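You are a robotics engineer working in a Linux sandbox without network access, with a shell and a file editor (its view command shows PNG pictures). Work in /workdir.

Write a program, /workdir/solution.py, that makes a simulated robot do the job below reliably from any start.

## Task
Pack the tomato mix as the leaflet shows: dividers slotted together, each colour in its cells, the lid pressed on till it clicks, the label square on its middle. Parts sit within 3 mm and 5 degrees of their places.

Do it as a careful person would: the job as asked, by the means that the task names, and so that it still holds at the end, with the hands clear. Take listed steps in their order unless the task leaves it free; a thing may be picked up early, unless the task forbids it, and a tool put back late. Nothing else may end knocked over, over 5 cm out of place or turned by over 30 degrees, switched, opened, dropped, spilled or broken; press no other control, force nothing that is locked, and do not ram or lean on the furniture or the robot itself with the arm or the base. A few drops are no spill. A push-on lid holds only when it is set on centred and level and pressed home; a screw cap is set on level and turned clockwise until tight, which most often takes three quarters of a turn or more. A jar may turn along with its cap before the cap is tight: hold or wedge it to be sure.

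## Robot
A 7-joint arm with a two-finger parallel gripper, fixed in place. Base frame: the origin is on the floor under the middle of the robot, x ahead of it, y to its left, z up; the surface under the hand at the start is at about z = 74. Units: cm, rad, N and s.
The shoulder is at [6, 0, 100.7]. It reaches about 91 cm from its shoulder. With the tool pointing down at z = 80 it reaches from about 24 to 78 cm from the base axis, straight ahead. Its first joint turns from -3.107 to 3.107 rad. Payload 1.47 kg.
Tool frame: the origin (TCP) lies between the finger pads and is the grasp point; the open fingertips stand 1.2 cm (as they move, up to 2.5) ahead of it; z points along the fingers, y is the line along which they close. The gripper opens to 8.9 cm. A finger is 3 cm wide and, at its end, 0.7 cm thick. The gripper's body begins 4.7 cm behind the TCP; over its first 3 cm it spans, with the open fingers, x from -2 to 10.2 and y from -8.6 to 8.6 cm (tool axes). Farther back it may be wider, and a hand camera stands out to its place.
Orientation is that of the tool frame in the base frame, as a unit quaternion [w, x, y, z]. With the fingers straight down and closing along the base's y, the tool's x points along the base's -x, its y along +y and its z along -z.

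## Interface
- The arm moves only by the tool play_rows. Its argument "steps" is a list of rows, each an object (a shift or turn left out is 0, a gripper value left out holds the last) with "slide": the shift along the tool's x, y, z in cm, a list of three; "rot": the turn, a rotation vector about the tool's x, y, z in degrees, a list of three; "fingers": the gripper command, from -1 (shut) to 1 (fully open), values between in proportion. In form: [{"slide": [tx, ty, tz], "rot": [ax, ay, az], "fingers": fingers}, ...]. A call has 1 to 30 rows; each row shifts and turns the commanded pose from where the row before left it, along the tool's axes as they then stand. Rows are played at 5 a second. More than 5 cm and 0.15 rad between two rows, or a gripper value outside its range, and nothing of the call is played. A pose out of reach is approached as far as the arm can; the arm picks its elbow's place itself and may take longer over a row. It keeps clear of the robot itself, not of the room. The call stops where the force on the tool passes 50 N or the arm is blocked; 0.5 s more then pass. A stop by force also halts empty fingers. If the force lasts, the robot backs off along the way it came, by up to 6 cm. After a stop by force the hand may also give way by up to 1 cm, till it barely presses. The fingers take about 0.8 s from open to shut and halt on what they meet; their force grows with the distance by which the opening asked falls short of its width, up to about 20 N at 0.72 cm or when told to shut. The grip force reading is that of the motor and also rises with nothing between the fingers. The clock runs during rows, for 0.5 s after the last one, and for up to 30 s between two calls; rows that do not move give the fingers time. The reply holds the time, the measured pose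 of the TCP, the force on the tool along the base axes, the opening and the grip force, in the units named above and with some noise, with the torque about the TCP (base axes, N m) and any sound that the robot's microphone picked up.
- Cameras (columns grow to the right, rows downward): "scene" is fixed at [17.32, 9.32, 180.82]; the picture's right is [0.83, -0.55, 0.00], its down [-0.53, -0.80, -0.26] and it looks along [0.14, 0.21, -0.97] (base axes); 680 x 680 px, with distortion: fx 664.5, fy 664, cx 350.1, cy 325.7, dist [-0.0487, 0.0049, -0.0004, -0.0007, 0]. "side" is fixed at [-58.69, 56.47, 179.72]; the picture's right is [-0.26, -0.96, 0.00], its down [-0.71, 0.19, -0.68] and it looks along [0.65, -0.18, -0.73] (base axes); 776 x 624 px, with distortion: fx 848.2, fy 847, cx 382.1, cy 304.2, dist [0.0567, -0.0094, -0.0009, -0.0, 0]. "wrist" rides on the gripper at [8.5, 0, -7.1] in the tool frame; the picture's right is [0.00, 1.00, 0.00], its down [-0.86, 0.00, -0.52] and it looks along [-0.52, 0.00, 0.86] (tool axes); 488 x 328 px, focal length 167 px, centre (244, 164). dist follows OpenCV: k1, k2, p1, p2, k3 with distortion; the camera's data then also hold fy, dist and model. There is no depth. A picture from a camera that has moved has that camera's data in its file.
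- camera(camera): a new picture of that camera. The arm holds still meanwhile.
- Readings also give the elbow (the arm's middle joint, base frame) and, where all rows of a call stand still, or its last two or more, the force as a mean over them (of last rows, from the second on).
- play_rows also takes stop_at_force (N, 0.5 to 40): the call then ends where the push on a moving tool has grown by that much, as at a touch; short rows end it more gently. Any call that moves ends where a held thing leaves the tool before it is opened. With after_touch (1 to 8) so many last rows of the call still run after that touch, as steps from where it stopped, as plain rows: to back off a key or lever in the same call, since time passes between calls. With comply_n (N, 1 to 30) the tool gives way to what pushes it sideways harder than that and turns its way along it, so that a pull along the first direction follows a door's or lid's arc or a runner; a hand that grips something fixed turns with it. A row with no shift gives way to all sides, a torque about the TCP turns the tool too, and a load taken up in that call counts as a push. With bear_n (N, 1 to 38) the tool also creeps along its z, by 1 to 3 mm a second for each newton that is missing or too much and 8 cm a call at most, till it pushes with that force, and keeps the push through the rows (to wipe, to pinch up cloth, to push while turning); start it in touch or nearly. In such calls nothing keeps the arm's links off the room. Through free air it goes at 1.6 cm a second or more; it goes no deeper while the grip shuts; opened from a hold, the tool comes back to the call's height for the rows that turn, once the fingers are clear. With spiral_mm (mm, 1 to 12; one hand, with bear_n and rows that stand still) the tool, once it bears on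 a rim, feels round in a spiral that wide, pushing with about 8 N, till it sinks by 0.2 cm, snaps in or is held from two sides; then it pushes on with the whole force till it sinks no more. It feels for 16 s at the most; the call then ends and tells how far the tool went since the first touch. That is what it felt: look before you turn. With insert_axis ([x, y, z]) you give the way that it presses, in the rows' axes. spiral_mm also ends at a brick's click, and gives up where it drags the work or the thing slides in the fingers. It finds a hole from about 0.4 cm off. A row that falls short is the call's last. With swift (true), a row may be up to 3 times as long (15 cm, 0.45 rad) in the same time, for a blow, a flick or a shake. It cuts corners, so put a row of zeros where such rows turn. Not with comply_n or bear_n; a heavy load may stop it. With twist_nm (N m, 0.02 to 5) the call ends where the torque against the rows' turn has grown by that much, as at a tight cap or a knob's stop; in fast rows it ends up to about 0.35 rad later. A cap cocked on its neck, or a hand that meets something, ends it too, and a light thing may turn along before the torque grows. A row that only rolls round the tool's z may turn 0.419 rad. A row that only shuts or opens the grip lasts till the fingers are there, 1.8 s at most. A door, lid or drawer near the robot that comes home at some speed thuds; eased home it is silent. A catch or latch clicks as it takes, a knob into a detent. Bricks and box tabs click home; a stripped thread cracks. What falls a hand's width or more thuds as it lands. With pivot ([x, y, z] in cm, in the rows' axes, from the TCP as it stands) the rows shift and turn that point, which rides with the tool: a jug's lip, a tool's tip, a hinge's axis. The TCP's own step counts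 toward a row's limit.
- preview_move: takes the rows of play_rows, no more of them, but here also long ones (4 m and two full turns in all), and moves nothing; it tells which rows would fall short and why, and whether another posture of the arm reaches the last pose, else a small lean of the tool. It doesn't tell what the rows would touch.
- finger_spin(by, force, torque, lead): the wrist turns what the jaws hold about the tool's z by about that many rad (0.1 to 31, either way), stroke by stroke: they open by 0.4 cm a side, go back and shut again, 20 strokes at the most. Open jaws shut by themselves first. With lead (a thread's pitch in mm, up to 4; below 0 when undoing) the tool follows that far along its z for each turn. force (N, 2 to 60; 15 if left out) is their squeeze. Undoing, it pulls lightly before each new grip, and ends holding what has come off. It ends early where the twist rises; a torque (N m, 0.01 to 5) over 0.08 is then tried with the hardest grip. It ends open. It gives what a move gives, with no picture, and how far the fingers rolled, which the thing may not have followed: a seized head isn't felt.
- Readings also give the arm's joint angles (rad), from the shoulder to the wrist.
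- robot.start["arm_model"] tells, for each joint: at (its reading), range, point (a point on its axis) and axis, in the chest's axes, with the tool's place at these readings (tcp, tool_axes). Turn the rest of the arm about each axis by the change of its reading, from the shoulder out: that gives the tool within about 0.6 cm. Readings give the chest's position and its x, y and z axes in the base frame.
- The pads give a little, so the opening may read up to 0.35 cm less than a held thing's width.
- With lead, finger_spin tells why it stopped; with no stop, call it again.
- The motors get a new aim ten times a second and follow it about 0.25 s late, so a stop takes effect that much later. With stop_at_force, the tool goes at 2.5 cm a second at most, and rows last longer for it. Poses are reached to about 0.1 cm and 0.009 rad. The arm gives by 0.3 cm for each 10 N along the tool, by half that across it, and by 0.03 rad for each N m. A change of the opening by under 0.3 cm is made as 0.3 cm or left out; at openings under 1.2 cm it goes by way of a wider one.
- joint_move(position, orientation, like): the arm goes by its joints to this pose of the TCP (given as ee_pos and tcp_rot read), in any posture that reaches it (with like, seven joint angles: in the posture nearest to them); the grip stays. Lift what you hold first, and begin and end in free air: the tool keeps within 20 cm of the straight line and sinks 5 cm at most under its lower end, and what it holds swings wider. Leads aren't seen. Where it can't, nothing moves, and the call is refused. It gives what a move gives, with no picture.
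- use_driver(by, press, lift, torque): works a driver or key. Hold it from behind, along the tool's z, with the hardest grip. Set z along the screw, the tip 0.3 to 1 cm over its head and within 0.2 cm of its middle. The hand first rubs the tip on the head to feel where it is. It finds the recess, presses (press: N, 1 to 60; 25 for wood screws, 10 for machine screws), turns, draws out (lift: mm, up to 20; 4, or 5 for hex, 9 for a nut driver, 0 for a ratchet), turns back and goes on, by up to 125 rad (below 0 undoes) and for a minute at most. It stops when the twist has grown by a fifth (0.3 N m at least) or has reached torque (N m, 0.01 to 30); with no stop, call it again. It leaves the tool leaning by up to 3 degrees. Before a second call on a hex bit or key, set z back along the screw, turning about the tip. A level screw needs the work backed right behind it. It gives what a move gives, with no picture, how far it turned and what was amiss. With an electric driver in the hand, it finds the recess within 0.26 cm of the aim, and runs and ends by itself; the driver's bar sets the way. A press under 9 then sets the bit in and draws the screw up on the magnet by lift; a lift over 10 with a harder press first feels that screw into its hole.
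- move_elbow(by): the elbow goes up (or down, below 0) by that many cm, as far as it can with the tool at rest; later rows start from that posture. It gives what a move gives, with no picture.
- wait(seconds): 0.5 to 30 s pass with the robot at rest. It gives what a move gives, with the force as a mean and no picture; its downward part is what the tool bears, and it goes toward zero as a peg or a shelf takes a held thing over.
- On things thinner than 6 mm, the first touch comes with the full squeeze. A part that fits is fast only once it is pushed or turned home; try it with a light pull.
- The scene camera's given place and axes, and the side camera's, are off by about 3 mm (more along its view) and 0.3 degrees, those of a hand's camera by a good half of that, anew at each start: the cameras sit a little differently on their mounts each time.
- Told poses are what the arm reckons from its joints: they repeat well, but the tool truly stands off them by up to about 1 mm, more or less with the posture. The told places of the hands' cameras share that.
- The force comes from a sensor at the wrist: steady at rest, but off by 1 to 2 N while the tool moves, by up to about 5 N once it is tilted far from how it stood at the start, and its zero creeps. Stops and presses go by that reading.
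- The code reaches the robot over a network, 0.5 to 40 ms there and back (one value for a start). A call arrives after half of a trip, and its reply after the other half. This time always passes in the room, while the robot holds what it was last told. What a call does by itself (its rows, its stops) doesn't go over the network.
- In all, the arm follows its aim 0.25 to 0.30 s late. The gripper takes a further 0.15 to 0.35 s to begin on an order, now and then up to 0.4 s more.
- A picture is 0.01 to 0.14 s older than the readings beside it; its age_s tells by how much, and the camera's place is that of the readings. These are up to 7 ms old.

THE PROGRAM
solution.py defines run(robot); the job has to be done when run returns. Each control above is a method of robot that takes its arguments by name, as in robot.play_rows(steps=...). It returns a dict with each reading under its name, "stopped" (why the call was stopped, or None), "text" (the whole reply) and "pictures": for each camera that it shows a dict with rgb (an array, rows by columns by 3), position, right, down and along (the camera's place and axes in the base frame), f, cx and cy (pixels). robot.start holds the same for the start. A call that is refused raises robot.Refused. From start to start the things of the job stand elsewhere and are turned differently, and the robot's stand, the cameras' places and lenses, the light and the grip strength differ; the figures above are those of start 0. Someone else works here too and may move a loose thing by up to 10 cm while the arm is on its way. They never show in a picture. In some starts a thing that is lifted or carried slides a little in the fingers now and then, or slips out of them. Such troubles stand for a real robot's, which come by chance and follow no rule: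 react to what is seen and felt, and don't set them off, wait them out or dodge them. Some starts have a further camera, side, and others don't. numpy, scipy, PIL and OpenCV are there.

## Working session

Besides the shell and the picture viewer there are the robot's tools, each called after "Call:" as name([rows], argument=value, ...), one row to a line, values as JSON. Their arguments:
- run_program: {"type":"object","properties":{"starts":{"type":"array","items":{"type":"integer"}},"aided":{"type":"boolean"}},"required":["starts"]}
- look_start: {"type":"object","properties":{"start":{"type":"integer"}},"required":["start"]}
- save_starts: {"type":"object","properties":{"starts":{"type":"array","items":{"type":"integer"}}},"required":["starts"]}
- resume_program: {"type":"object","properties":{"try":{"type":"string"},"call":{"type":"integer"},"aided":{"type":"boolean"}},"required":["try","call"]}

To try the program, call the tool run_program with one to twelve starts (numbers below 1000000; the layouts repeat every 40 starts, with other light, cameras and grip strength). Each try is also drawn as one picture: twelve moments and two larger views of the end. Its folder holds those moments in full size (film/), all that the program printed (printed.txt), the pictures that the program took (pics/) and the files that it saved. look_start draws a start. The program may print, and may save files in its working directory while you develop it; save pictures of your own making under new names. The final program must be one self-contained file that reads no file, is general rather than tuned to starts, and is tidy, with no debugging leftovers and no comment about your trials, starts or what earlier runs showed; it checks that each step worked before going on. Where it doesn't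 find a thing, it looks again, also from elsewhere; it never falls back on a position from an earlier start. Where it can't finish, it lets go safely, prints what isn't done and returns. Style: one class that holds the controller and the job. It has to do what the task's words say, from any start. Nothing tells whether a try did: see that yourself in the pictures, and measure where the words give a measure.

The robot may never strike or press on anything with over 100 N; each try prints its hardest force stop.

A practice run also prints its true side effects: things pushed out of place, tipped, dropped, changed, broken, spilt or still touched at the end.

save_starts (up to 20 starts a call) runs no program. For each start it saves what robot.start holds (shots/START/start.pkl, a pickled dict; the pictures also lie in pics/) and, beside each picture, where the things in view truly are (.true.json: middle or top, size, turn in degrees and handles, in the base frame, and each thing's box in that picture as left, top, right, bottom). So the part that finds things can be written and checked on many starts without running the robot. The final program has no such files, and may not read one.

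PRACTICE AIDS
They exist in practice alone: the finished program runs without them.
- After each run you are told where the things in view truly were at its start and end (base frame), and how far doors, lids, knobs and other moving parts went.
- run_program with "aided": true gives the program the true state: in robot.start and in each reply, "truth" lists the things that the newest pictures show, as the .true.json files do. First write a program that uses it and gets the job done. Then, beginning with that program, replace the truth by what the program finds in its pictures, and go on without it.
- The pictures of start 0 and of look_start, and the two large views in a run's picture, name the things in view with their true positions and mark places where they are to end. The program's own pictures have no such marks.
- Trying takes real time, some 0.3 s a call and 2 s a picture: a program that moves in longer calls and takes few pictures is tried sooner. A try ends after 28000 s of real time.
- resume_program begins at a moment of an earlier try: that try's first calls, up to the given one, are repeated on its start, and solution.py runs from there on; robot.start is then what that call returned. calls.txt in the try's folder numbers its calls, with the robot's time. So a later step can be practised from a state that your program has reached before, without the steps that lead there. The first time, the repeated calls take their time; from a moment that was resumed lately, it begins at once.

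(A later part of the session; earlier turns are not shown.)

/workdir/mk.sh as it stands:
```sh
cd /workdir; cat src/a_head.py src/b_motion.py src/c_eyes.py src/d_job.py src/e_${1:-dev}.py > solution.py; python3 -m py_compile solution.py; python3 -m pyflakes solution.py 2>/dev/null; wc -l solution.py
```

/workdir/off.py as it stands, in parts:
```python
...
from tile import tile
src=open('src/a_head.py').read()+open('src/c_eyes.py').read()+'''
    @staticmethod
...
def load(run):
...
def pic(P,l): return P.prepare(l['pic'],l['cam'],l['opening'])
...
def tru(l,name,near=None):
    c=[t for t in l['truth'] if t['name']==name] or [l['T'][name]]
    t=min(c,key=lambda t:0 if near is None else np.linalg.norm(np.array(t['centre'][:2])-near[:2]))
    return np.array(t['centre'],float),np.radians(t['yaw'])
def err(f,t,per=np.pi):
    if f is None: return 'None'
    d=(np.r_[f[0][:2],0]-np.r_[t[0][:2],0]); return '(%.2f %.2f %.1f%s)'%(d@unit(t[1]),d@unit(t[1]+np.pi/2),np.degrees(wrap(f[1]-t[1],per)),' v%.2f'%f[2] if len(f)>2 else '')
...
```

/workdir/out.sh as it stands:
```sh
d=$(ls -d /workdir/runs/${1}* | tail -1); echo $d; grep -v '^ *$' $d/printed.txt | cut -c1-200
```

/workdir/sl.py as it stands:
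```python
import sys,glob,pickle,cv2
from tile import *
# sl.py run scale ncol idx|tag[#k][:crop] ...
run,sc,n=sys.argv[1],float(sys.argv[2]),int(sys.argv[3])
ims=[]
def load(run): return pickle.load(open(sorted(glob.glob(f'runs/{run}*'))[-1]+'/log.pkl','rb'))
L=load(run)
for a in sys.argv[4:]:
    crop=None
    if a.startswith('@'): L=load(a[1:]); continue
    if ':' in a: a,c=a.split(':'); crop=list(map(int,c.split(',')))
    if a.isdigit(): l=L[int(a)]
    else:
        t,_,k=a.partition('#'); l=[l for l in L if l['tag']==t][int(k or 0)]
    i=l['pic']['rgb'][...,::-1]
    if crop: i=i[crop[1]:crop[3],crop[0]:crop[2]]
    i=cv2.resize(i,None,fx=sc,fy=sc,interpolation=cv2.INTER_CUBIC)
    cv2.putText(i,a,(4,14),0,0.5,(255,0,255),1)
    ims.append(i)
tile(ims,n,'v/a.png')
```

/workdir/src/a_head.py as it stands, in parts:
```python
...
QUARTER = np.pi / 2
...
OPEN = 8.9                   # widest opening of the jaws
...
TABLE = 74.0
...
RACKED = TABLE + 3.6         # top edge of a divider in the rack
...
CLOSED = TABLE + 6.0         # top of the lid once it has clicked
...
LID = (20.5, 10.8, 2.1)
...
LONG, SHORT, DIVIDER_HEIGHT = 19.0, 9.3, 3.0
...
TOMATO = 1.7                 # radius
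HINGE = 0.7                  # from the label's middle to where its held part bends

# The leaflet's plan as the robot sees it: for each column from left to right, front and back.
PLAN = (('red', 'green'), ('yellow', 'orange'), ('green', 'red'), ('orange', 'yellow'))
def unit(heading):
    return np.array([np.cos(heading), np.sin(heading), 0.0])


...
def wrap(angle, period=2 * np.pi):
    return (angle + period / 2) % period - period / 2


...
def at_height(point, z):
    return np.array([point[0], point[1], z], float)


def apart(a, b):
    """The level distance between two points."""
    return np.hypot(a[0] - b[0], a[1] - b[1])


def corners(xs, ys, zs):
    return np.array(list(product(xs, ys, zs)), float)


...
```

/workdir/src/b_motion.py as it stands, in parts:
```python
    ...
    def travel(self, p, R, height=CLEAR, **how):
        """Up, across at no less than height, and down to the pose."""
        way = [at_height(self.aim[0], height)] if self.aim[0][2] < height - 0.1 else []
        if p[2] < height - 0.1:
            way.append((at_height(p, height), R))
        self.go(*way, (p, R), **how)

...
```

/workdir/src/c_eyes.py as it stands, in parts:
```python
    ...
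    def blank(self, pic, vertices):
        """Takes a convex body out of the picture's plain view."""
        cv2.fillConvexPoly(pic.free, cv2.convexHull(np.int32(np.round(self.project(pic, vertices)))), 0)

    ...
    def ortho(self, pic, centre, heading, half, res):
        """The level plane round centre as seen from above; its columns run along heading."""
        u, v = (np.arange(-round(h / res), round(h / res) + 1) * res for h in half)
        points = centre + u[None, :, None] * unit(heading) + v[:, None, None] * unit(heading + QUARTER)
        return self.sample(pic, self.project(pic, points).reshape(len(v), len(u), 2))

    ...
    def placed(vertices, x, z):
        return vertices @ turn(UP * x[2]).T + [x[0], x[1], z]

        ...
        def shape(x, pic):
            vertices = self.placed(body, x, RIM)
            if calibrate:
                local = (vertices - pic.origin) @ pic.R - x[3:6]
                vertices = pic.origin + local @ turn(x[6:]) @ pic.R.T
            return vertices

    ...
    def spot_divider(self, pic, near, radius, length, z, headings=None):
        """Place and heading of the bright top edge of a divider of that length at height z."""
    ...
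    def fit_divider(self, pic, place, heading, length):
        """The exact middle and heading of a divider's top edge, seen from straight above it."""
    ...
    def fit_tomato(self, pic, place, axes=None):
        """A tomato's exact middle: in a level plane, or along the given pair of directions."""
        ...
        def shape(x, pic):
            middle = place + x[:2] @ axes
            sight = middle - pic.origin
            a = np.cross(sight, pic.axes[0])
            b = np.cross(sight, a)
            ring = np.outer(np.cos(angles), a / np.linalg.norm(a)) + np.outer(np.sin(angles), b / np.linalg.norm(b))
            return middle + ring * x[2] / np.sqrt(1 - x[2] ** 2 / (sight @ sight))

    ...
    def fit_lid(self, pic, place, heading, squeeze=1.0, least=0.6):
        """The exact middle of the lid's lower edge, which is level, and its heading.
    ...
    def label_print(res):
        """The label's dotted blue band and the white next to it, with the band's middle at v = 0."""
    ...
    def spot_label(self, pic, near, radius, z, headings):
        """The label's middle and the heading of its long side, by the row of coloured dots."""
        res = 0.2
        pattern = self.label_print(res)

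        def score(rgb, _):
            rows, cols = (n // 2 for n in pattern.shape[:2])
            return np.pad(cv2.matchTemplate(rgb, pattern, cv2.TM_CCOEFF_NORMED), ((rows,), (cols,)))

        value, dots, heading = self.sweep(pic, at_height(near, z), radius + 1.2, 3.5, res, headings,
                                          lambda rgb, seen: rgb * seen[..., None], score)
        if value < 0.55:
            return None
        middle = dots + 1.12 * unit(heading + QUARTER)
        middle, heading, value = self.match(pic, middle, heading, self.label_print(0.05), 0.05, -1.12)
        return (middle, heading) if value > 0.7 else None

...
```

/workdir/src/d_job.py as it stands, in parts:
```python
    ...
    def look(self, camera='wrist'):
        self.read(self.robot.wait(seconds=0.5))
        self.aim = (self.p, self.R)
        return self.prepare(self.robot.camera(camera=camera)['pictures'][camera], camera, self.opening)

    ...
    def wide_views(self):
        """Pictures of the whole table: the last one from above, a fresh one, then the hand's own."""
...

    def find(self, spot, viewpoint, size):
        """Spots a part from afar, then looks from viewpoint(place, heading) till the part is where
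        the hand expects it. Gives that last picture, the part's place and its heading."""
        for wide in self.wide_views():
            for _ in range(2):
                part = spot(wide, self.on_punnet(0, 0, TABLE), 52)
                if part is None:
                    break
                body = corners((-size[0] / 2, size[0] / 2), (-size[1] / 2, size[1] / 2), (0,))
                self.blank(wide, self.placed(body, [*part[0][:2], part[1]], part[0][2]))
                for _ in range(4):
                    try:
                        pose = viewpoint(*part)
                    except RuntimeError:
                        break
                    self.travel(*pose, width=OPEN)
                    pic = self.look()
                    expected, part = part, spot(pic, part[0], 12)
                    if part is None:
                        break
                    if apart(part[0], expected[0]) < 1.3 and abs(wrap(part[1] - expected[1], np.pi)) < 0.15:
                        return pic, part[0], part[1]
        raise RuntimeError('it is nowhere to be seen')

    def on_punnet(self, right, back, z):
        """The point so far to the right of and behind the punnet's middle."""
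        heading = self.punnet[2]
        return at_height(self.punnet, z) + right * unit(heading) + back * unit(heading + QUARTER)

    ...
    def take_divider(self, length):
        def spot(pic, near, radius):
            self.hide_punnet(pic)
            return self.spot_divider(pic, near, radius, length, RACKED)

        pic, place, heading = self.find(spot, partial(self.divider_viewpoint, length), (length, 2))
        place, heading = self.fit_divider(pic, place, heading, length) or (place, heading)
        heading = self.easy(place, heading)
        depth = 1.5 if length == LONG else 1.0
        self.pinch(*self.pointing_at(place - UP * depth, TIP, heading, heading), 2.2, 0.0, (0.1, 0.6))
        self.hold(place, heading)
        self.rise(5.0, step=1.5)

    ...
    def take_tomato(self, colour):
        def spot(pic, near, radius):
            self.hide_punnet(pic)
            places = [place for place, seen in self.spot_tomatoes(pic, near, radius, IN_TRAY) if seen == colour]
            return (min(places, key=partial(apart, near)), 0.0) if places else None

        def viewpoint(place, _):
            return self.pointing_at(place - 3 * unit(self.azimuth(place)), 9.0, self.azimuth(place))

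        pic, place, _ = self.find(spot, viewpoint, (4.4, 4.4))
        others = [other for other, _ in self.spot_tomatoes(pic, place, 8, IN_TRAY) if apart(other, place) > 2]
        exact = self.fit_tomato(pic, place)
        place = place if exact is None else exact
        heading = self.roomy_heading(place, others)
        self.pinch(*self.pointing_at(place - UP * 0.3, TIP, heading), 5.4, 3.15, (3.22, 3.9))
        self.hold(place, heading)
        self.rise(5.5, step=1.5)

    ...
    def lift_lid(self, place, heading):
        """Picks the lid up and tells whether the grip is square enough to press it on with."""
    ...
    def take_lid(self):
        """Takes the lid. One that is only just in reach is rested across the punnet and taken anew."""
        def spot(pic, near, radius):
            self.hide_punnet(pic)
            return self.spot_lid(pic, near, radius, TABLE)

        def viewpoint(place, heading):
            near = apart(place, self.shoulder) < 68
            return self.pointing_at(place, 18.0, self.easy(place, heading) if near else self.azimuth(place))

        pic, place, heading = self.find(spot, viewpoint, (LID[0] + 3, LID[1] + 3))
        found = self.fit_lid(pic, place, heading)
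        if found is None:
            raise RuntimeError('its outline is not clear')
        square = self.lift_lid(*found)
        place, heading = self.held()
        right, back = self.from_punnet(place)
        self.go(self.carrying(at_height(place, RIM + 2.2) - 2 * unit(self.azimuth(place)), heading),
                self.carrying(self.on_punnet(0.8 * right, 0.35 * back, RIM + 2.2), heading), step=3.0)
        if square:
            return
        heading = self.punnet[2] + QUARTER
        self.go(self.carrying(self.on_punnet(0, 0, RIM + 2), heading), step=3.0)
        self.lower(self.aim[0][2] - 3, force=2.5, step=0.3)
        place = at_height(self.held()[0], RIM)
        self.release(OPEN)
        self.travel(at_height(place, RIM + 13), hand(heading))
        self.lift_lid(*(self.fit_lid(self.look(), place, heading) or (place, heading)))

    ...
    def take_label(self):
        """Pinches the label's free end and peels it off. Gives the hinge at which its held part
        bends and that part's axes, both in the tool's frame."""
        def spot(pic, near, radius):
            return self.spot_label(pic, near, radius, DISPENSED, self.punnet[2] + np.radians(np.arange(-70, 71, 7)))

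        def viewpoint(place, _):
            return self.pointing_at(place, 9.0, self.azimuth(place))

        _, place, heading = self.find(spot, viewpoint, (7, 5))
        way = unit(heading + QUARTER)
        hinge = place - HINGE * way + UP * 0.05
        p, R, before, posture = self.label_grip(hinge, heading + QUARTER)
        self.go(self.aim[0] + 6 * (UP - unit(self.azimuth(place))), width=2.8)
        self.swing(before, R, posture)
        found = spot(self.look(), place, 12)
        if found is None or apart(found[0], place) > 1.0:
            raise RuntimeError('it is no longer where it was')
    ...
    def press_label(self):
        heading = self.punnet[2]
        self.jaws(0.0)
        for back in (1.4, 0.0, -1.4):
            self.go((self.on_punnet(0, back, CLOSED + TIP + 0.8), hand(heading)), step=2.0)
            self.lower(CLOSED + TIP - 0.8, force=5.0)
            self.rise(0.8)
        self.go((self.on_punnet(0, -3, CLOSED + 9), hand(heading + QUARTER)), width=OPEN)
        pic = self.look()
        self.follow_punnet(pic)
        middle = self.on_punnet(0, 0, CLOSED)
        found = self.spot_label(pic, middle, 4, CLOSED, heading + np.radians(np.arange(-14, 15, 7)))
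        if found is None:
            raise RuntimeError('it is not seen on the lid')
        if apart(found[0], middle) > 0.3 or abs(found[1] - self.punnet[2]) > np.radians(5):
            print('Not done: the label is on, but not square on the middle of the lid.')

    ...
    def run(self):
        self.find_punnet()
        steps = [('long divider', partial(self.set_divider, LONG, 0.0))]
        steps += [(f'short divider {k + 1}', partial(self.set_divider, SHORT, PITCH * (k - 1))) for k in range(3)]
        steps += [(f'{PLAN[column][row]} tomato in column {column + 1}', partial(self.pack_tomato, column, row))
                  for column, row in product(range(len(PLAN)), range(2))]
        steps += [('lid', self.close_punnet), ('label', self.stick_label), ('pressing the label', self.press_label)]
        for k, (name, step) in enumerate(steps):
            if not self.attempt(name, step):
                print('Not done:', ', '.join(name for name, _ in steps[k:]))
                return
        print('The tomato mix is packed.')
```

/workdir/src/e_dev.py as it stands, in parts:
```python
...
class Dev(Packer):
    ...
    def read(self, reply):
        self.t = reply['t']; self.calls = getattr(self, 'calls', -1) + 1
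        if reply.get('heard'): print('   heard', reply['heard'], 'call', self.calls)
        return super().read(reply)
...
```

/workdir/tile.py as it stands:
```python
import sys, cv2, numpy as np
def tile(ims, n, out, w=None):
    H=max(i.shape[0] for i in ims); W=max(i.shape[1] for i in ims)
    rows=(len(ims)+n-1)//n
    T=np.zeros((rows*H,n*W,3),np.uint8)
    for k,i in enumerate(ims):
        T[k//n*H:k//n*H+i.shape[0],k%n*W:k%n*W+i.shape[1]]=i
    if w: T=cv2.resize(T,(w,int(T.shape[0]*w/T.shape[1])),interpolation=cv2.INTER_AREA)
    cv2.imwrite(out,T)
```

```bash
cd /workdir; cat >> off.py <<'E'
def load2(run):
    P,L=load(run); pic(P,L[0]); P.mount_error=L[-1]['mount_error']; P.punnet=[l['punnet'] for l in L if l['punnet'] is not None][0]; return P,L
E
sed -i "s#^src=open('src/a_head.py').read()+open('src/c_eyes.py').read()+'''#src=''.join(open(f'src/{n}.py').read() for n in('a_head','b_motion','c_eyes','d_job'))+'''\n    def __init__(self): pass#" off.py
python3 - <<'E'
from off import *
P,L=load2('023')
for k,l in enumerate(L[:24]): print(k,l['tag'],l['cam'],l['p'],end=' | ')
E
python3 sl.py 023 1.3 3 7 8 9 10 11 12
```

```text
0 find_punnet wrist [ 34.18  31.15 108.75] | 1 wide_views scene [ 33.86 -17.62 105.67] | 2 find_punnet wrist [34.   37.6  90.03] | 3 find_punnet wrist [34.03 37.61 95.97] | 4 find_punnet wrist [33.96 37.61 87.01] | 5 find_punnet wrist [34.02 37.59 89.97] | 6 find wrist [50.18 16.7  86.03] | 7 set_divider wrist [34.04 37.6  83.98] | 8 divider_is_in wrist [33.92 37.55 86.38] | 9 find wrist [37.41 16.05 83.76] | 10 find wrist [44.6  19.38 83.54] | 11 find wrist [37.69 15.92 83.59] | 12 find wrist [44.7  19.45 83.63] | 13 find wrist [44.69 19.42 83.57] | 14 find wrist [37.82 15.79 83.64] | 15 find wrist [44.77 19.4  83.6 ] | 16 find wrist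 [37.72 15.88 83.64] | 17 wide_views scene [ 33.98 -17.65 105.72] | 18 find wrist [37.49 16.05 83.64] | 19 find wrist [44.69 19.38 83.59] | 20 find wrist [41.45 17.62 83.62] | 21 find wrist [37.6  15.84 83.61] | 22 find wrist [41.19 17.68 83.6 ] | 23 find wrist [37.67 16.01 83.61] | 
```

View /workdir/v/a.png

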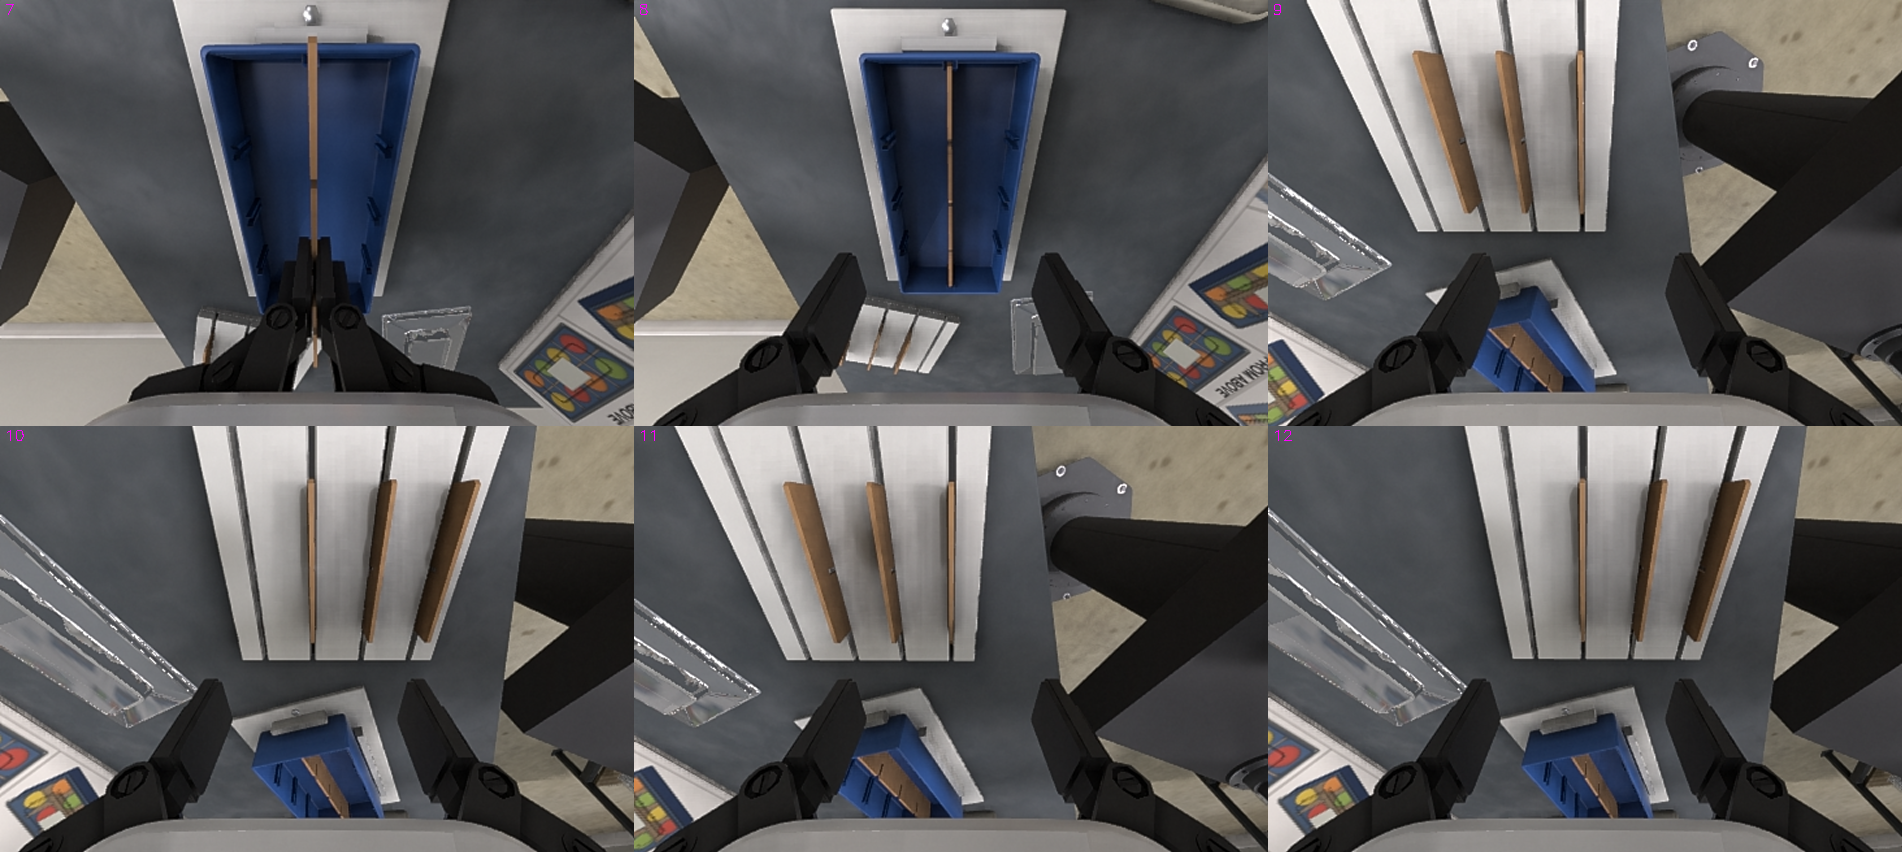

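```bash
cd /workdir; python3 - <<'E'
s=open('src/d_job.py').read()
a=s.index("    def find(self"); b=s.index("    def on_punnet")
s=s[:a]+'''    def find(self, spot, viewpoint, fit, size):
        """Spots a part from afar and measures it from close by.
        Gives the last picture, the part's place and its heading."""
        outline = corners((-size[0] / 2, size[0] / 2), (-size[1] / 2, size[1] / 2), (0,))
        for wide in self.wide_views():
            for _ in range(2):
                part = spot(wide, self.on_punnet(0, 0, TABLE), 52)
                if part is None:
                    break
                self.blank(wide, self.placed(outline, [*part[0][:2], part[1]], part[0][2]))
                found = self.close_in(spot, viewpoint, fit, part)
                if found is not None:
                    return found
        raise RuntimeError('it is nowhere to be seen')

    def close_in(self, spot, viewpoint, fit, part):
        """Looks from viewpoint(place, heading), and follows the part if it has been moved."""
        for _ in range(4):
            try:
                pose = viewpoint(*part)
            except RuntimeError:
                return None
            self.travel(*pose, width=OPEN)
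            pic = self.look()
            here = spot(pic, part[0], 1.5)
            exact = here and fit(pic, *here)
            if exact and apart(exact[0], part[0]) < 1.5 and abs(wrap(exact[1] - part[1], np.pi)) < 0.12:
                return (pic, *exact)
            moved = exact or spot(pic, part[0], 12)
            if moved is None or not exact and apart(moved[0], part[0]) < 0.2:
                return None
            part = moved
        return None

'''+s[b:]
s=s.replace('''        pic, place, heading = self.find(spot, partial(self.divider_viewpoint, length), (length, 2))
        place, heading = self.fit_divider(pic, place, heading, length) or (place, heading)
''','''        _, place, heading = self.find(spot, partial(self.divider_viewpoint, length),
                                      partial(self.fit_divider, length=length), (length, 2))
''')
s=s.replace('''        pic, place, _ = self.find(spot, viewpoint, (4.4, 4.4))
''','''        def fit(pic, place, _):
            exact = self.fit_tomato(pic, place)
            return None if exact is None else (exact, 0.0)

        pic, place, _ = self.find(spot, viewpoint, fit, (4.4, 4.4))
''')
s=s.replace('''        exact = self.fit_tomato(pic, place)
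        place = place if exact is None else exact
        heading = self.roomy''','''        heading = self.roomy''')
s=s.replace('''        pic, place, heading = self.find(spot, viewpoint, (LID[0] + 3, LID[1] + 3))
        found = self.fit_lid(pic, place, heading)
        if found is None:
            raise RuntimeError('its outline is not clear')
        square = self.lift_lid(*found)
''','''        square = self.lift_lid(*self.find(spot, viewpoint, self.fit_lid, (LID[0] + 3, LID[1] + 3))[1:])
''')
s=s.replace("self.find(spot, viewpoint, (7, 5))","self.find(spot, viewpoint, self.fit_label, (7, 5))")
s=s.replace('''        found = self.spot_label(pic, middle, 4, CLOSED, heading + np.radians(np.arange(-14, 15, 7)))
''','''        found = self.spot_label(pic, middle, 4, CLOSED, heading + np.radians(np.arange(-14, 15, 7)))
        found = found and self.fit_label(pic, *found)
''')
open('src/d_job.py','w').write(s)
s=open('src/c_eyes.py').read()
a=s.index("        if value < 0.55:\n            return None\n        middle = dots")
s=s[:a]+'''        return (dots + DOTS * unit(heading + QUARTER), heading) if value > 0.6 else None

    def fit_label(self, pic, place, heading):
        """The label's exact middle and heading: where its print matches the picture best."""
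        res = 0.05
        pattern = self.label_print(res)
        half = [(n // 2) * res for n in pattern.shape[1::-1]]

        def misfit(x):
            angle = heading + x[2] / 3
            rgb, seen = self.ortho(pic, place + [x[0], x[1], 0] - DOTS * unit(angle + QUARTER), angle, half, res)
            if seen.mean() < 0.3:
                return 1.0
            a, b = (c[seen] - c[seen].mean(0) for c in (rgb, pattern))
            return -np.sum(a * b) / np.sqrt(np.sum(a * a) * np.sum(b * b) + 1e-9)

        simplex = np.r_[np.zeros((1, 3)), 0.12 * np.eye(3)]
        best = minimize(misfit, np.zeros(3), method='Nelder-Mead',
                        options={'initial_simplex': simplex, 'xatol': 0.004, 'fatol': 1e-4})
        return (place + [best.x[0], best.x[1], 0], heading + best.x[2] / 3) if best.fun < -0.75 else None
'''
open('src/c_eyes.py','w').write(s)
s=open('src/a_head.py').read()
s=s.replace("its held part bends\n","its held part bends\nDOTS = 1.12                  # from the label's middle to its row of dots\n")
open('src/a_head.py','w').write(s)
E
cat > t9.py <<'E'
from off import *
P,L=load2('023')
for l in L[6:]:
    if l['tag']!='find' or L.index(l)>16: continue
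    p=pic(P,l); le=LONG if l['step'][0]=='l' else SHORT; e=at_height(l['p']+l['R'][:,0]*5*(le==SHORT),RACKED)
    s=P.spot_divider(p,e,1.5,le,RACKED); f=s and P.fit_divider(p,*s,le); T=tru(l,'long divider' if le==LONG else 'short divider',e); print(err(s,T),err(f,T),end=' | ')
E
sed -i 's/L.index(l)>16/l["call"]>70/' t9.py; python3 t9.py; sh mk.sh
```

```text
(0.01 0.01 -1.0) (-0.11 0.02 0.0) | (0.21 0.08 0.0) (-0.05 0.06 -0.0) | (0.21 0.00 0.0) (-0.07 0.05 -0.1) | (0.30 0.13 0.0) (-0.04 0.05 -0.1) | (0.19 0.12 0.0) (-0.06 0.05 -0.1) | (0.21 0.10 0.0) (-0.05 0.07 -0.2) | (0.17 0.04 0.0) (-0.06 0.07 -0.2) | (0.11 0.01 0.0) (-0.03 0.06 -0.2) | (0.35 0.14 0.0) (-0.06 0.07 -0.1) | (0.09 0.01 0.0) (-0.05 0.08 -0.2) | 1209 solution.py
```

Call:
run_program(starts=[5], aided=true)

```text
start 5: the program ran to its end; ended at 458 s after 342 calls; force stops 0; side effects: none; picture: runs/024_start5/film.png
truly, at the start (base frame, cm): long divider middle [50.5, 16.7, 76.1], turned -64.0 degrees; short divider middle [39.7, 11.4, 76.1], turned -64.0 degrees; short divider middle [43.3, 13.2, 76.1], turned -64.0 degrees; short divider middle [46.9, 14.9, 76.1], turned -64.0 degrees; cocktail tomato middle [22.9, 53.0, 76.0], turned -145.0 degrees; cocktail tomato middle [30.1, 66.4, 76.0], turned -98.0 degrees; cocktail tomato middle [13.4, 54.7, 76.0], turned -51.0 degrees; cocktail tomato middle [28.4, 56.9, 76.0], turned -4.0 degrees; cocktail tomato middle [34.0, 60.8, 76.0], turned 43.0 degrees; cocktail tomato middle [19.0, 58.6, 76.0], turned 90.0 degrees; cocktail tomato middle [24.6, 62.5, 76.0], turned 137.0 degrees; cocktail tomato middle [17.3, 49.1, 76.0], turned -176.0 degrees; tomato label middle [0.0, 61.7, 81.0], turned -56.0 degrees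; domed lid middle [63.1, 29.9, 75.0], turned -35.0 degrees; narrow label dispenser middle [4.8, 64.9, 77.6], turned -56.0 degrees; pulp tray middle [23.7, 57.8, 74.7], turned -55.0 degrees
truly, at the end (base frame, cm): long divider middle [33.9, 37.6, 76.5], turned 135.0 degrees; short divider middle [37.4, 34.3, 76.5], turned 45.0 degrees; short divider middle [30.5, 41.1, 76.5], turned 45.0 degrees; short divider middle [33.9, 37.7, 76.5], turned 45.0 degrees; cocktail tomato middle [27.1, 41.0, 76.6], turned -167.0 degrees; cocktail tomato middle [40.6, 34.3, 76.6], turned -129.0 degrees; cocktail tomato middle [33.9, 34.0, 76.6], turned -90.0 degrees; cocktail tomato middle [33.9, 41.0, 76.6], turned -27.0 degrees; cocktail tomato middle [30.7, 44.4, 76.6], turned 22.0 degrees; cocktail tomato middle [37.4, 31.0, 76.6], turned 55.0 degrees; cocktail tomato middle [37.4, 37.8, 76.6], turned 111.0 degrees; cocktail tomato middle [30.4, 37.6, 76.6], turned 156.0 degrees; tomato label middle [33.9, 37.6, 80.0], turned -45.0 degrees; domed lid middle [33.9, 37.7, 79.0], turned 135.0 degrees; cell punnet middle [33.9, 37.7, 76.6], turned -45.0 degrees; pulp tray middle [23.7, 57.8, 74.7], turned -55.0 degrees
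 y-24 t0) (0.01 0.12 z76.6 y10 t0) (-0.06 -0.06 z76.6 y6 t0)
   lid r 65 lean 0 w 6.8 True   held corr 0.00 err [ 0.05 -0.01  0.12] tilt 0   held corr 0.00 err [ 0.11 -0.03  0.13] tilt 0   close_punnet touch 78.02   heard snap call 287

   label skew 0 pitch 30 [ 1.5  0.6  0.8  1.8 -1.5  1.5  0.7] [-0.04  0.08  0.1 ]  => label (0.07 -0.07 z80.0 y0 t0) lid (0.00 0.00 z79.0 y0 t0)
The tomato mix is packed.
t 458.0 calls 342 [19, 38, 77, 101, 125, 143, 161, 179, 197, 215, 233, 251, 269, 289, 326]
```

```bash
cd /workdir; sh out.sh
```

```text
/workdir/runs/024_start5
   held corr 0.06 err [ 0.08 -0.03  0.16] tilt 0   set_divider touch 78.13  => (0.07 -0.07 z76.5 y0 t0)
short divider 1: it slipped out of the fingers
   MISHAP at call 46 log 10 [39.7 11.5 84.1] [-0.  -0.2  0.3  2.6  0.1  0.7  1.4]
   held corr 0.06 err [ 0.05  0.05 -0.04] tilt 0   set_divider touch 78.97   set_divider touch 77.99  => (-0.01 -0.00 z76.5 y0 t0)
   held corr 0.08 err [ 0.06 -0.04  0.  ] tilt 0   set_divider touch 78.97   set_divider touch 77.96  => (0.00 0.00 z76.5 y0 t0)
   held corr -0.03 err [ 0.03 -0.01 -0.04] tilt 0   set_divider touch 78.97   set_divider touch 77.95  => (0.08 0.05 z76.5 y0 t0)
 (-0.01 -0.00 z76.6 y-32 t0) (0.27 0.14 z76.6 y-23 t0) (-0.00 -0.15 z76.6 y21 t0) (-0.00 0.01 z76.6 y18 t0) (0.15 -0.14 z76.6 y-45 t0) (0.01 0.14 z76.6 y-24 t0) (0.01 0.12 z76.6 y10 t0) (-0.06 -0.06 z
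   lid r 65 lean 0 w 6.8 True   held corr 0.00 err [ 0.05 -0.01  0.12] tilt 0   held corr 0.00 err [ 0.11 -0.03  0.13] tilt 0   close_punnet touch 78.02   heard snap call 287
   label skew 0 pitch 30 [ 1.5  0.6  0.8  1.8 -1.5  1.5  0.7] [-0.04  0.08  0.1 ]  => label (0.07 -0.07 z80.0 y0 t0) lid (0.00 0.00 z79.0 y0 t0)
The tomato mix is packed.
t 458.0 calls 342 [19, 38, 77, 101, 125, 143, 161, 179, 197, 215, 233, 251, 269, 289, 326]
```

```bash
cd /workdir; ls runs/024_start5; sed -n 38,50p runs/024_start5/calls.txt | cut -c1-330; python3 - <<'E'
from off import *
P,L=load2('024')
for l in L[8:13]: print(l['tag'],l['call'],[(t['centre'],t['tilt']) for t in l['truth'] if t['name']=='short divider'])
E
grep -n 'left' runs/020_start18/calls.txt | cut -c1-300; sed -i 's/cut -c1-200/cut -c1-260/' out.sh
```

```text
calls.txt
film
film.png
log.pkl
pics
printed.txt
solution.py
38 58.4 s camera
39 65.1 s play_rows
40 66.1 s wait
41 66.1 s camera
42 67.6 s play_rows
43 68.4 s play_rows
44 70.5 s play_rows
45 71.8 s play_rows
46 73.1 s play_rows
47 73.8 s play_rows
48 75.5 s play_rows
49 76.5 s play_rows
50 78.7 s joint_move
divider_is_in 38 [([39.7, 11.4, 76.1], 0), ([43.3, 13.2, 76.1], 0), ([46.9, 14.9, 76.1], 0)]
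close_in 41 [([39.7, 11.4, 76.1], 0), ([43.3, 13.2, 76.1], 0), ([46.9, 14.9, 76.1], 0)]
wide_views 52 [([39.5, 11.4, 76.1], 8), ([43.2, 13.2, 76.1], 0), ([46.8, 14.9, 76.1], 0)]
close_in 56 [([39.5, 11.4, 76.1], 8), ([43.2, 13.2, 76.1], 0), ([46.8, 14.9, 76.1], 0)]
set_divider 64 [([39.5, 11.4, 76.1], 8), ([30.7, 41.0, 81.6], 0), ([46.8, 14.9, 76.1], 0)]
```

Call:
run_program(starts=[0,3,7,8,31,38], aided=true)

```text
start 0: the program ran to its end; ended at 304 s after 218 calls; force stops 0; side effects: none; picture: runs/025_start0/film.png
truly, at the start (base frame, cm): long divider middle [56.3, 10.7, 76.1], turned -56.0 degrees; short divider middle [46.3, 4.0, 76.1], turned -56.0 degrees; short divider middle [49.7, 6.3, 76.1], turned -56.0 degrees; short divider middle [53.0, 8.5, 76.1], turned -56.0 degrees; cocktail tomato middle [20.3, 42.6, 76.0], turned -126.0 degrees; cocktail tomato middle [22.9, 57.6, 76.0], turned -79.0 degrees; cocktail tomato middle [10.8, 41.2, 76.0], turned -32.0 degrees; cocktail tomato middle [24.3, 48.1, 76.0], turned 15.0 degrees; cocktail tomato middle [28.4, 53.6, 76.0], turned 62.0 degrees; cocktail tomato middle [14.8, 46.6, 76.0], turned 109.0 degrees; cocktail tomato middle [18.9, 52.1, 76.0], turned 156.0 degrees; cocktail tomato middle [16.3, 37.1, 76.0], turned -157.0 degrees; tomato label middle [5.4, 62.8, 81.0], turned -64.0 degrees; domed lid middle [69.4, 31.2, 75.0], turned 141.0 degrees; cell punnet middle [37.5, 33.9, 76.6], turned -45.0 degrees; pulp tray middle [19.6, 47.4, 74.7], turned -36.0 degrees
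truly, at the end (base frame, cm): long divider middle [56.3, 10.7, 76.1], turned -56.0 degrees; short divider middle [46.3, 4.0, 76.1], turned -56.0 degrees; short divider middle [49.7, 6.3, 76.1], turned -56.0 degrees; short divider middle [53.0, 8.5, 76.1], turned -56.0 degrees; cocktail tomato middle [20.3, 42.6, 76.0], turned -126.0 degrees; cocktail tomato middle [22.9, 57.6, 76.0], turned -79.0 degrees; cocktail tomato middle [10.8, 41.2, 76.0], turned -32.0 degrees; cocktail tomato middle [24.3, 48.1, 76.0], turned 15.0 degrees; cocktail tomato middle [28.4, 53.6, 76.0], turned 62.0 degrees; cocktail tomato middle [14.8, 46.6, 76.0], turned 109.0 degrees; cocktail tomato middle [18.9, 52.1, 76.0], turned 156.0 degrees; cocktail tomato middle [16.3, 37.1, 76.0], turned -157.0 degrees; tomato label middle [5.4, 62.8, 81.0], turned -64.0 degrees; domed lid middle [69.4, 31.2, 75.0], turned 141.0 degrees; pulp tray middle [19.6, 47.4, 74.7], turned -36.0 degrees; narrow label dispenser middle [10.5, 65.4, 77.6], turned -64.0 degrees
[ 1.1 -0.6  0.3  2.4  0.3  0.8 -0.2]
long divider: it is nowhere to be seen
   MISHAP at call 216 log 68 [  9.8  42.  108.3] [ 0.6 -0.7  0.6  2.4  0.6  1.  -0.5]
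Not done: long divider, short divider 1, short divider 2, short divider 3, red tomato in column 1, green tomato in column 1, yellow tomato in column 2, orange tomato in column 2, green tomato in column 3, red tomato in column 3, orange tomato in column 4, yellow tomato in column 4, lid, label, pressing the label
t 304.1 calls 218 [19]

start 3: the program ran to its end; ended at 431 s after 330 calls; force stops 0; side effects: none; picture: runs/025_start3/film.png
truly, at the start (base frame, cm): long divider middle [45.4, -33.9, 76.1], turned -82.0 degrees; short divider middle [33.5, -35.6, 76.1], turned -82.0 degrees; short divider middle [37.5, -35.0, 76.1], turned -82.0 degrees; short divider middle [41.4, -34.4, 76.1], turned -82.0 degrees; cocktail tomato middle [43.1, 12.1, 76.0], turned -175.0 degrees; cocktail tomato middle [56.0, 20.1, 76.0], turned -128.0 degrees; cocktail tomato middle [35.7, 18.3, 76.0], turned -81.0 degrees; cocktail tomato middle [49.9, 12.7, 76.0], turned -34.0 degrees; cocktail tomato middle [56.6, 13.3, 76.0], turned 13.0 degrees; cocktail tomato middle [42.5, 18.9, 76.0], turned 60.0 degrees; cocktail tomato middle [49.3, 19.5, 76.0], turned 107.0 degrees; cocktail tomato middle [36.3, 11.5, 76.0], turned 154.0 degrees; tomato label middle [55.0, 29.7, 81.0], turned -70.0 degrees; domed lid middle [58.9, -30.4, 75.0], turned -90.0 degrees; divider rack middle [39.5, -34.7, 74.7], turned -82.0 degrees; cell punnet middle [45.5, -7.5, 76.6], turned -90.0 degrees
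truly, at the end (base frame, cm): long divider middle [45.5, -7.6, 76.5], turned -90.0 degrees; short divider middle [45.5, -12.4, 76.5], turned 0.0 degrees; short divider middle [45.5, -7.6, 76.5], turned 0.0 degrees; short divider middle [45.5, -2.7, 76.5], turned 0.0 degrees; cocktail tomato middle [43.0, -0.3, 76.6], turned 169.0 degrees; cocktail tomato middle [47.9, -14.6, 76.6], turned -147.0 degrees; cocktail tomato middle [43.0, -10.0, 76.6], turned -108.0 degrees; cocktail tomato middle [47.8, -5.3, 76.6], turned -50.0 degrees; cocktail tomato middle [47.9, -0.4, 76.6], turned 3.0 degrees; cocktail tomato middle [43.0, -14.7, 76.6], turned 37.0 degrees; cocktail tomato middle [47.9, -9.9, 76.6], turned 81.0 degrees; cocktail tomato middle [43.1, -5.3, 76.6], turned 136.0 degrees; tomato label middle [45.5, -7.6, 80.0], turned -90.0 degrees; domed lid middle [45.5, -7.6, 79.0], turned -90.0 degrees; cell punnet middle [45.5, -7.6, 76.6], turned -90.0 degrees; pulp tray middle [46.2, 15.8, 74.7], turned -85.0 degrees
.6 y-9 t0) (-0.09 0.02 z76.6 y37 t0) (-0.20 0.09 z76.6 y33 t0)
   lid r 61 lean 0 w 6.8 True   held corr 0.00 err [ 0.16 -0.01  0.11] tilt 0   held corr 0.00 err [ 0.17  0.   -0.02] tilt 0   close_punnet touch 78.03   heard snap call 275

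   label skew 0 pitch 20 [ 0.8  0.4 -0.   2.7  0.4 -1.2 -1.6] [ 0.04 -0.04  0.1 ]  => label (0.00 0.00 z80.0 y0 t0) lid (0.00 0.00 z79.0 y0 t0)
The tomato mix is packed.
t 430.6 calls 330 [19, 41, 65, 89, 113, 131, 149, 167, 185, 203, 221, 239, 257, 277, 314]

start 7: the program ran to its end; ended at 545 s after 413 calls; force stops 0; side effects: none; picture: runs/025_start7/film.png
truly, at the start (base frame, cm): long divider middle [57.8, -25.3, 76.1], turned -96.0 degrees; short divider middle [45.9, -24.1, 76.1], turned -96.0 degrees; short divider middle [49.8, -24.5, 76.1], turned -96.0 degrees; short divider middle [53.8, -24.9, 76.1], turned -96.0 degrees; cocktail tomato middle [51.0, 26.4, 76.0], turned -179.0 degrees; cocktail tomato middle [64.5, 33.4, 76.0], turned -132.0 degrees; cocktail tomato middle [44.1, 33.1, 76.0], turned -85.0 degrees; cocktail tomato middle [57.8, 26.5, 76.0], turned -38.0 degrees; cocktail tomato middle [64.6, 26.6, 76.0], turned 9.0 degrees; cocktail tomato middle [50.9, 33.2, 76.0], turned 56.0 degrees; cocktail tomato middle [57.7, 33.3, 76.0], turned 103.0 degrees; cocktail tomato middle [44.2, 26.3, 76.0], turned 150.0 degrees; tomato label middle [47.0, 52.0, 81.0], turned -118.0 degrees; domed lid middle [80.5, -17.4, 75.0], turned 91.0 degrees; cell punnet middle [55.5, 7.5, 76.6], turned -90.0 degrees; divider rack middle [51.8, -24.7, 74.7], turned -96.0 degrees
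truly, at the end (base frame, cm): long divider middle [55.6, 7.5, 76.5], turned 90.0 degrees; short divider middle [55.6, 2.7, 76.5], turned 0.0 degrees; short divider middle [55.6, 12.4, 76.5], turned 0.0 degrees; short divider middle [55.6, 7.5, 76.5], turned 0.0 degrees; cocktail tomato middle [53.0, 14.6, 76.6], turned 147.0 degrees; cocktail tomato middle [57.8, 0.4, 76.6], turned -161.0 degrees; cocktail tomato middle [53.1, 5.2, 76.6], turned -126.0 degrees; cocktail tomato middle [57.8, 9.8, 76.6], turned -68.0 degrees; cocktail tomato middle [58.1, 14.6, 76.6], turned -14.0 degrees; cocktail tomato middle [53.2, 0.3, 76.6], turned 20.0 degrees; cocktail tomato middle [58.0, 5.1, 76.6], turned 74.0 degrees; cocktail tomato middle [53.2, 9.9, 76.6], turned 113.0 degrees; tomato label middle [47.0, 52.0, 81.0], turned -118.0 degrees; domed lid middle [55.4, 7.4, 79.6], turned -174.0 degrees; pulp tray middle [54.3, 29.9, 74.7], turned -89.0 degrees; narrow label dispenser middle [52.0, 49.3, 77.6], turned -118.0 degrees
4  0.6  2.1 -0.3  0.8 -1.2]
lid: it is nowhere to be seen
   MISHAP at call 381 log 67 [ 36.5  29.1 108.7] [ 0.5 -0.6  0.2  2.4  0.2  0.8 -0.2]
lid: it is nowhere to be seen
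   MISHAP at call 396 log 71 [ 36.4  29.  108.7] [ 0.5 -0.6  0.2  2.4  0.2  0.8 -0.2]
lid: it is nowhere to be seen
   MISHAP at call 411 log 75 [ 36.2  29.1 108.6] [ 0.5 -0.6  0.2  2.4  0.2  0.8 -0.2]
Not done: lid, label, pressing the label
t 545.2 calls 413 [19, 85, 109, 133, 162, 180, 198, 216, 234, 252, 270, 288, 306]

start 8: the program ran to its end; ended at 528 s after 387 calls; force stops 0; side effects: none; picture: runs/025_start8/film.png
truly, at the start (base frame, cm): long divider middle [75.7, 12.4, 76.1], turned -64.0 degrees; short divider middle [64.9, 7.1, 76.1], turned -64.0 degrees; short divider middle [68.5, 8.9, 76.1], turned -64.0 degrees; short divider middle [72.1, 10.6, 76.1], turned -64.0 degrees; cocktail tomato middle [36.2, 45.0, 76.0], turned -135.0 degrees; cocktail tomato middle [41.0, 59.5, 76.0], turned -88.0 degrees; cocktail tomato middle [26.6, 44.9, 76.0], turned -41.0 degrees; cocktail tomato middle [41.0, 49.8, 76.0], turned 6.0 degrees; cocktail tomato middle [45.8, 54.7, 76.0], turned 53.0 degrees; cocktail tomato middle [31.4, 49.8, 76.0], turned 100.0 degrees; cocktail tomato middle [36.2, 54.6, 76.0], turned 147.0 degrees; cocktail tomato middle [31.5, 40.2, 76.0], turned -166.0 degrees; tomato label middle [35.7, 69.8, 81.0], turned -35.0 degrees; domed lid middle [89.4, 24.4, 75.0], turned -146.0 degrees; pulp tray middle [36.2, 49.8, 74.7], turned -45.0 degrees
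truly, at the end (base frame, cm): long divider middle [55.2, 37.7, 76.5], turned -45.0 degrees; short divider middle [51.8, 41.1, 76.5], turned 45.0 degrees; short divider middle [55.2, 37.7, 76.5], turned 45.0 degrees; short divider middle [58.7, 34.2, 76.5], turned 45.0 degrees; cocktail tomato middle [48.5, 40.9, 76.6], turned -144.0 degrees; cocktail tomato middle [62.1, 34.3, 76.6], turned -98.0 degrees; cocktail tomato middle [55.2, 34.2, 76.6], turned -64.0 degrees; cocktail tomato middle [55.3, 41.0, 76.6], turned -2.0 degrees; cocktail tomato middle [51.9, 44.5, 76.6], turned 46.0 degrees; cocktail tomato middle [58.7, 30.7, 76.6], turned 78.0 degrees; cocktail tomato middle [58.8, 37.5, 76.6], turned 130.0 degrees; cocktail tomato middle [52.0, 37.6, 76.6], turned -175.0 degrees; tomato label middle [55.2, 37.7, 80.0], turned -45.0 degrees; domed lid middle [55.2, 37.6, 79.0], turned 135.0 degrees; cell punnet middle [55.2, 37.6, 76.6], turned -45.0 degrees; pulp tray middle [36.2, 49.8, 74.7], turned -45.0 degrees
id r 62 lean 0 w 6.8 True   held corr 0.00 err [-0.01 -0.02  0.05] tilt 0   held corr 0.00 err [ 0.1  -0.01  0.02] tilt 0   close_punnet touch 78.06   heard snap call 332

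   label skew 0 pitch 20 [ 1.4  0.7 -0.   2.   0.5 -0.8 -1.8] [0.13 0.14 0.1 ]Not done: the label is on, but not square on the middle of the lid.
  => label (-0.07 0.07 z80.0 y0 t0) lid (0.00 0.00 z79.0 y0 t0)
The tomato mix is packed.
t 527.7 calls 387 [19, 58, 82, 106, 141, 159, 177, 195, 213, 246, 264, 282, 300, 334, 371]

start 31: the program ran to its end; ended at 356 s after 273 calls; force stops 0; side effects: mix orange broken; picture: runs/025_start31/film.png
truly, at the start (base frame, cm): long divider middle [26.5, -60.2, 76.1], turned -132.0 degrees; short divider middle [17.6, -52.2, 76.1], turned -132.0 degrees; short divider middle [20.6, -54.9, 76.1], turned -132.0 degrees; short divider middle [23.5, -57.6, 76.1], turned -132.0 degrees; cocktail tomato middle [58.3, -24.6, 76.0], turned 140.0 degrees; cocktail tomato middle [73.1, -28.0, 76.0], turned -173.0 degrees; cocktail tomato middle [57.4, -15.0, 76.0], turned -126.0 degrees; cocktail tomato middle [63.6, -28.9, 76.0], turned -79.0 degrees; cocktail tomato middle [68.8, -33.2, 76.0], turned -32.0 degrees; cocktail tomato middle [62.7, -19.3, 76.0], turned 15.0 degrees; cocktail tomato middle [67.9, -23.7, 76.0], turned 62.0 degrees; cocktail tomato middle [53.1, -20.3, 76.0], turned 109.0 degrees; tomato label middle [86.2, -20.1, 81.0], turned -163.0 degrees; domed lid middle [32.8, -80.2, 75.0], turned -62.0 degrees; pulp tray middle [63.1, -24.1, 74.7], turned -130.0 degrees; cell punnet middle [48.1, -44.5, 76.6], turned -135.0 degrees
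truly, at the end (base frame, cm): long divider middle [48.2, -44.4, 76.5], turned -135.0 degrees; short divider middle [51.5, -41.0, 76.5], turned -45.0 degrees; short divider middle [48.2, -44.4, 76.5], turned -45.0 degrees; short divider middle [44.7, -47.9, 76.5], turned -45.0 degrees; cocktail tomato middle [51.3, -37.6, 76.6], turned 122.0 degrees; cocktail tomato middle [73.1, -28.0, 76.0], turned -173.0 degrees; cocktail tomato middle [44.6, -44.4, 76.6], turned -151.0 degrees; cocktail tomato middle [51.4, -44.4, 76.6], turned -96.0 degrees; cocktail tomato middle [54.7, -41.0, 76.6], turned -44.0 degrees; cocktail tomato middle [62.6, -19.5, 76.0], turned 17.0 degrees; cocktail tomato middle [48.1, -47.9, 76.6], turned 37.0 degrees; cocktail tomato middle [48.1, -41.1, 76.6], turned 90.0 degrees; tomato label middle [86.2, -20.1, 81.0], turned -163.0 degrees; domed lid middle [32.8, -80.2, 75.0], turned -62.0 degrees; pulp tray middle [63.1, -24.1, 74.7], turned -130.0 degrees; narrow label dispenser middle [87.9, -25.5, 77.6], turned -163.0 degrees
log 39 [ 62.5 -19.4  78.1] [-0.4  0.7  0.1  1.7 -0.1  0.8  0.1]
orange tomato in column 4: the fingers missed it
   MISHAP at call 256 log 41 [ 62.5 -19.4  78.1] [-0.4  0.7  0.1  1.7 -0.1  0.8  0.1]
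orange tomato in column 4: the fingers missed it
   MISHAP at call 271 log 43 [ 62.6 -19.5  78.1] [-0.4  0.7  0.1  1.7 -0.1  0.8  0.1]
Not done: orange tomato in column 4, yellow tomato in column 4, lid, label, pressing the label
t 356.1 calls 273 [19, 38, 62, 86, 110, 128, 146, 164, 182, 200, 218]

start 38: the program ran to its end; ended at 355 s after 278 calls; force stops 0; side effects: none; picture: runs/025_start38/film.png
truly, at the start (base frame, cm): long divider middle [58.7, 22.3, 76.1], turned -72.0 degrees; short divider middle [47.3, 18.7, 76.1], turned -72.0 degrees; short divider middle [51.1, 19.9, 76.1], turned -72.0 degrees; short divider middle [54.9, 21.1, 76.1], turned -72.0 degrees; cocktail tomato middle [20.9, 60.1, 76.0], turned -131.0 degrees; cocktail tomato middle [24.8, 74.8, 76.0], turned -84.0 degrees; cocktail tomato middle [11.3, 59.4, 76.0], turned -37.0 degrees; cocktail tomato middle [25.4, 65.2, 76.0], turned 10.0 degrees; cocktail tomato middle [29.9, 70.3, 76.0], turned 57.0 degrees; cocktail tomato middle [15.8, 64.5, 76.0], turned 104.0 degrees; cocktail tomato middle [20.3, 69.7, 76.0], turned 151.0 degrees; cocktail tomato middle [16.4, 54.9, 76.0], turned -162.0 degrees; tomato label middle [13.0, 77.5, 81.0], turned -43.0 degrees; domed lid middle [66.9, 35.5, 75.0], turned -49.0 degrees; divider rack middle [53.0, 20.5, 74.7], turned -72.0 degrees; cell punnet middle [33.9, 44.6, 76.6], turned -45.0 degrees
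truly, at the end (base frame, cm): long divider middle [58.7, 22.3, 76.1], turned -72.0 degrees; short divider middle [47.3, 18.7, 76.1], turned -72.0 degrees; short divider middle [51.1, 19.9, 76.1], turned -72.0 degrees; short divider middle [54.9, 21.1, 76.1], turned -72.0 degrees; cocktail tomato middle [20.9, 60.1, 76.0], turned -131.0 degrees; cocktail tomato middle [24.8, 74.8, 76.0], turned -84.0 degrees; cocktail tomato middle [11.3, 59.4, 76.0], turned -37.0 degrees; cocktail tomato middle [25.4, 65.2, 76.0], turned 10.0 degrees; cocktail tomato middle [29.9, 70.3, 76.0], turned 57.0 degrees; cocktail tomato middle [15.8, 64.5, 76.0], turned 104.0 degrees; cocktail tomato middle [20.3, 69.7, 76.0], turned 151.0 degrees; cocktail tomato middle [16.4, 54.9, 76.0], turned -162.0 degrees; tomato label middle [13.0, 77.5, 81.0], turned -43.0 degrees; domed lid middle [66.9, 35.5, 75.0], turned -49.0 degrees; divider rack middle [53.0, 20.5, 74.7], turned -72.0 degrees; cell punnet middle [33.9, 44.6, 76.6], turned -45.0 degrees
9] [ 0.2  0.5  0.2  1.8 -0.1  0.9 -1.4]
long divider: it is nowhere to be seen
   MISHAP at call 276 log 87 [58.5 22.8 86. ] [ 0.5  0.5 -0.1  1.8  0.1  0.9 -1.5]
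Not done: long divider, short divider 1, short divider 2, short divider 3, red tomato in column 1, green tomato in column 1, yellow tomato in column 2, orange tomato in column 2, green tomato in column 3, red tomato in column 3, orange tomato in column 4, yellow tomato in column 4, lid, label, pressing the label
t 354.7 calls 278 [19]
```

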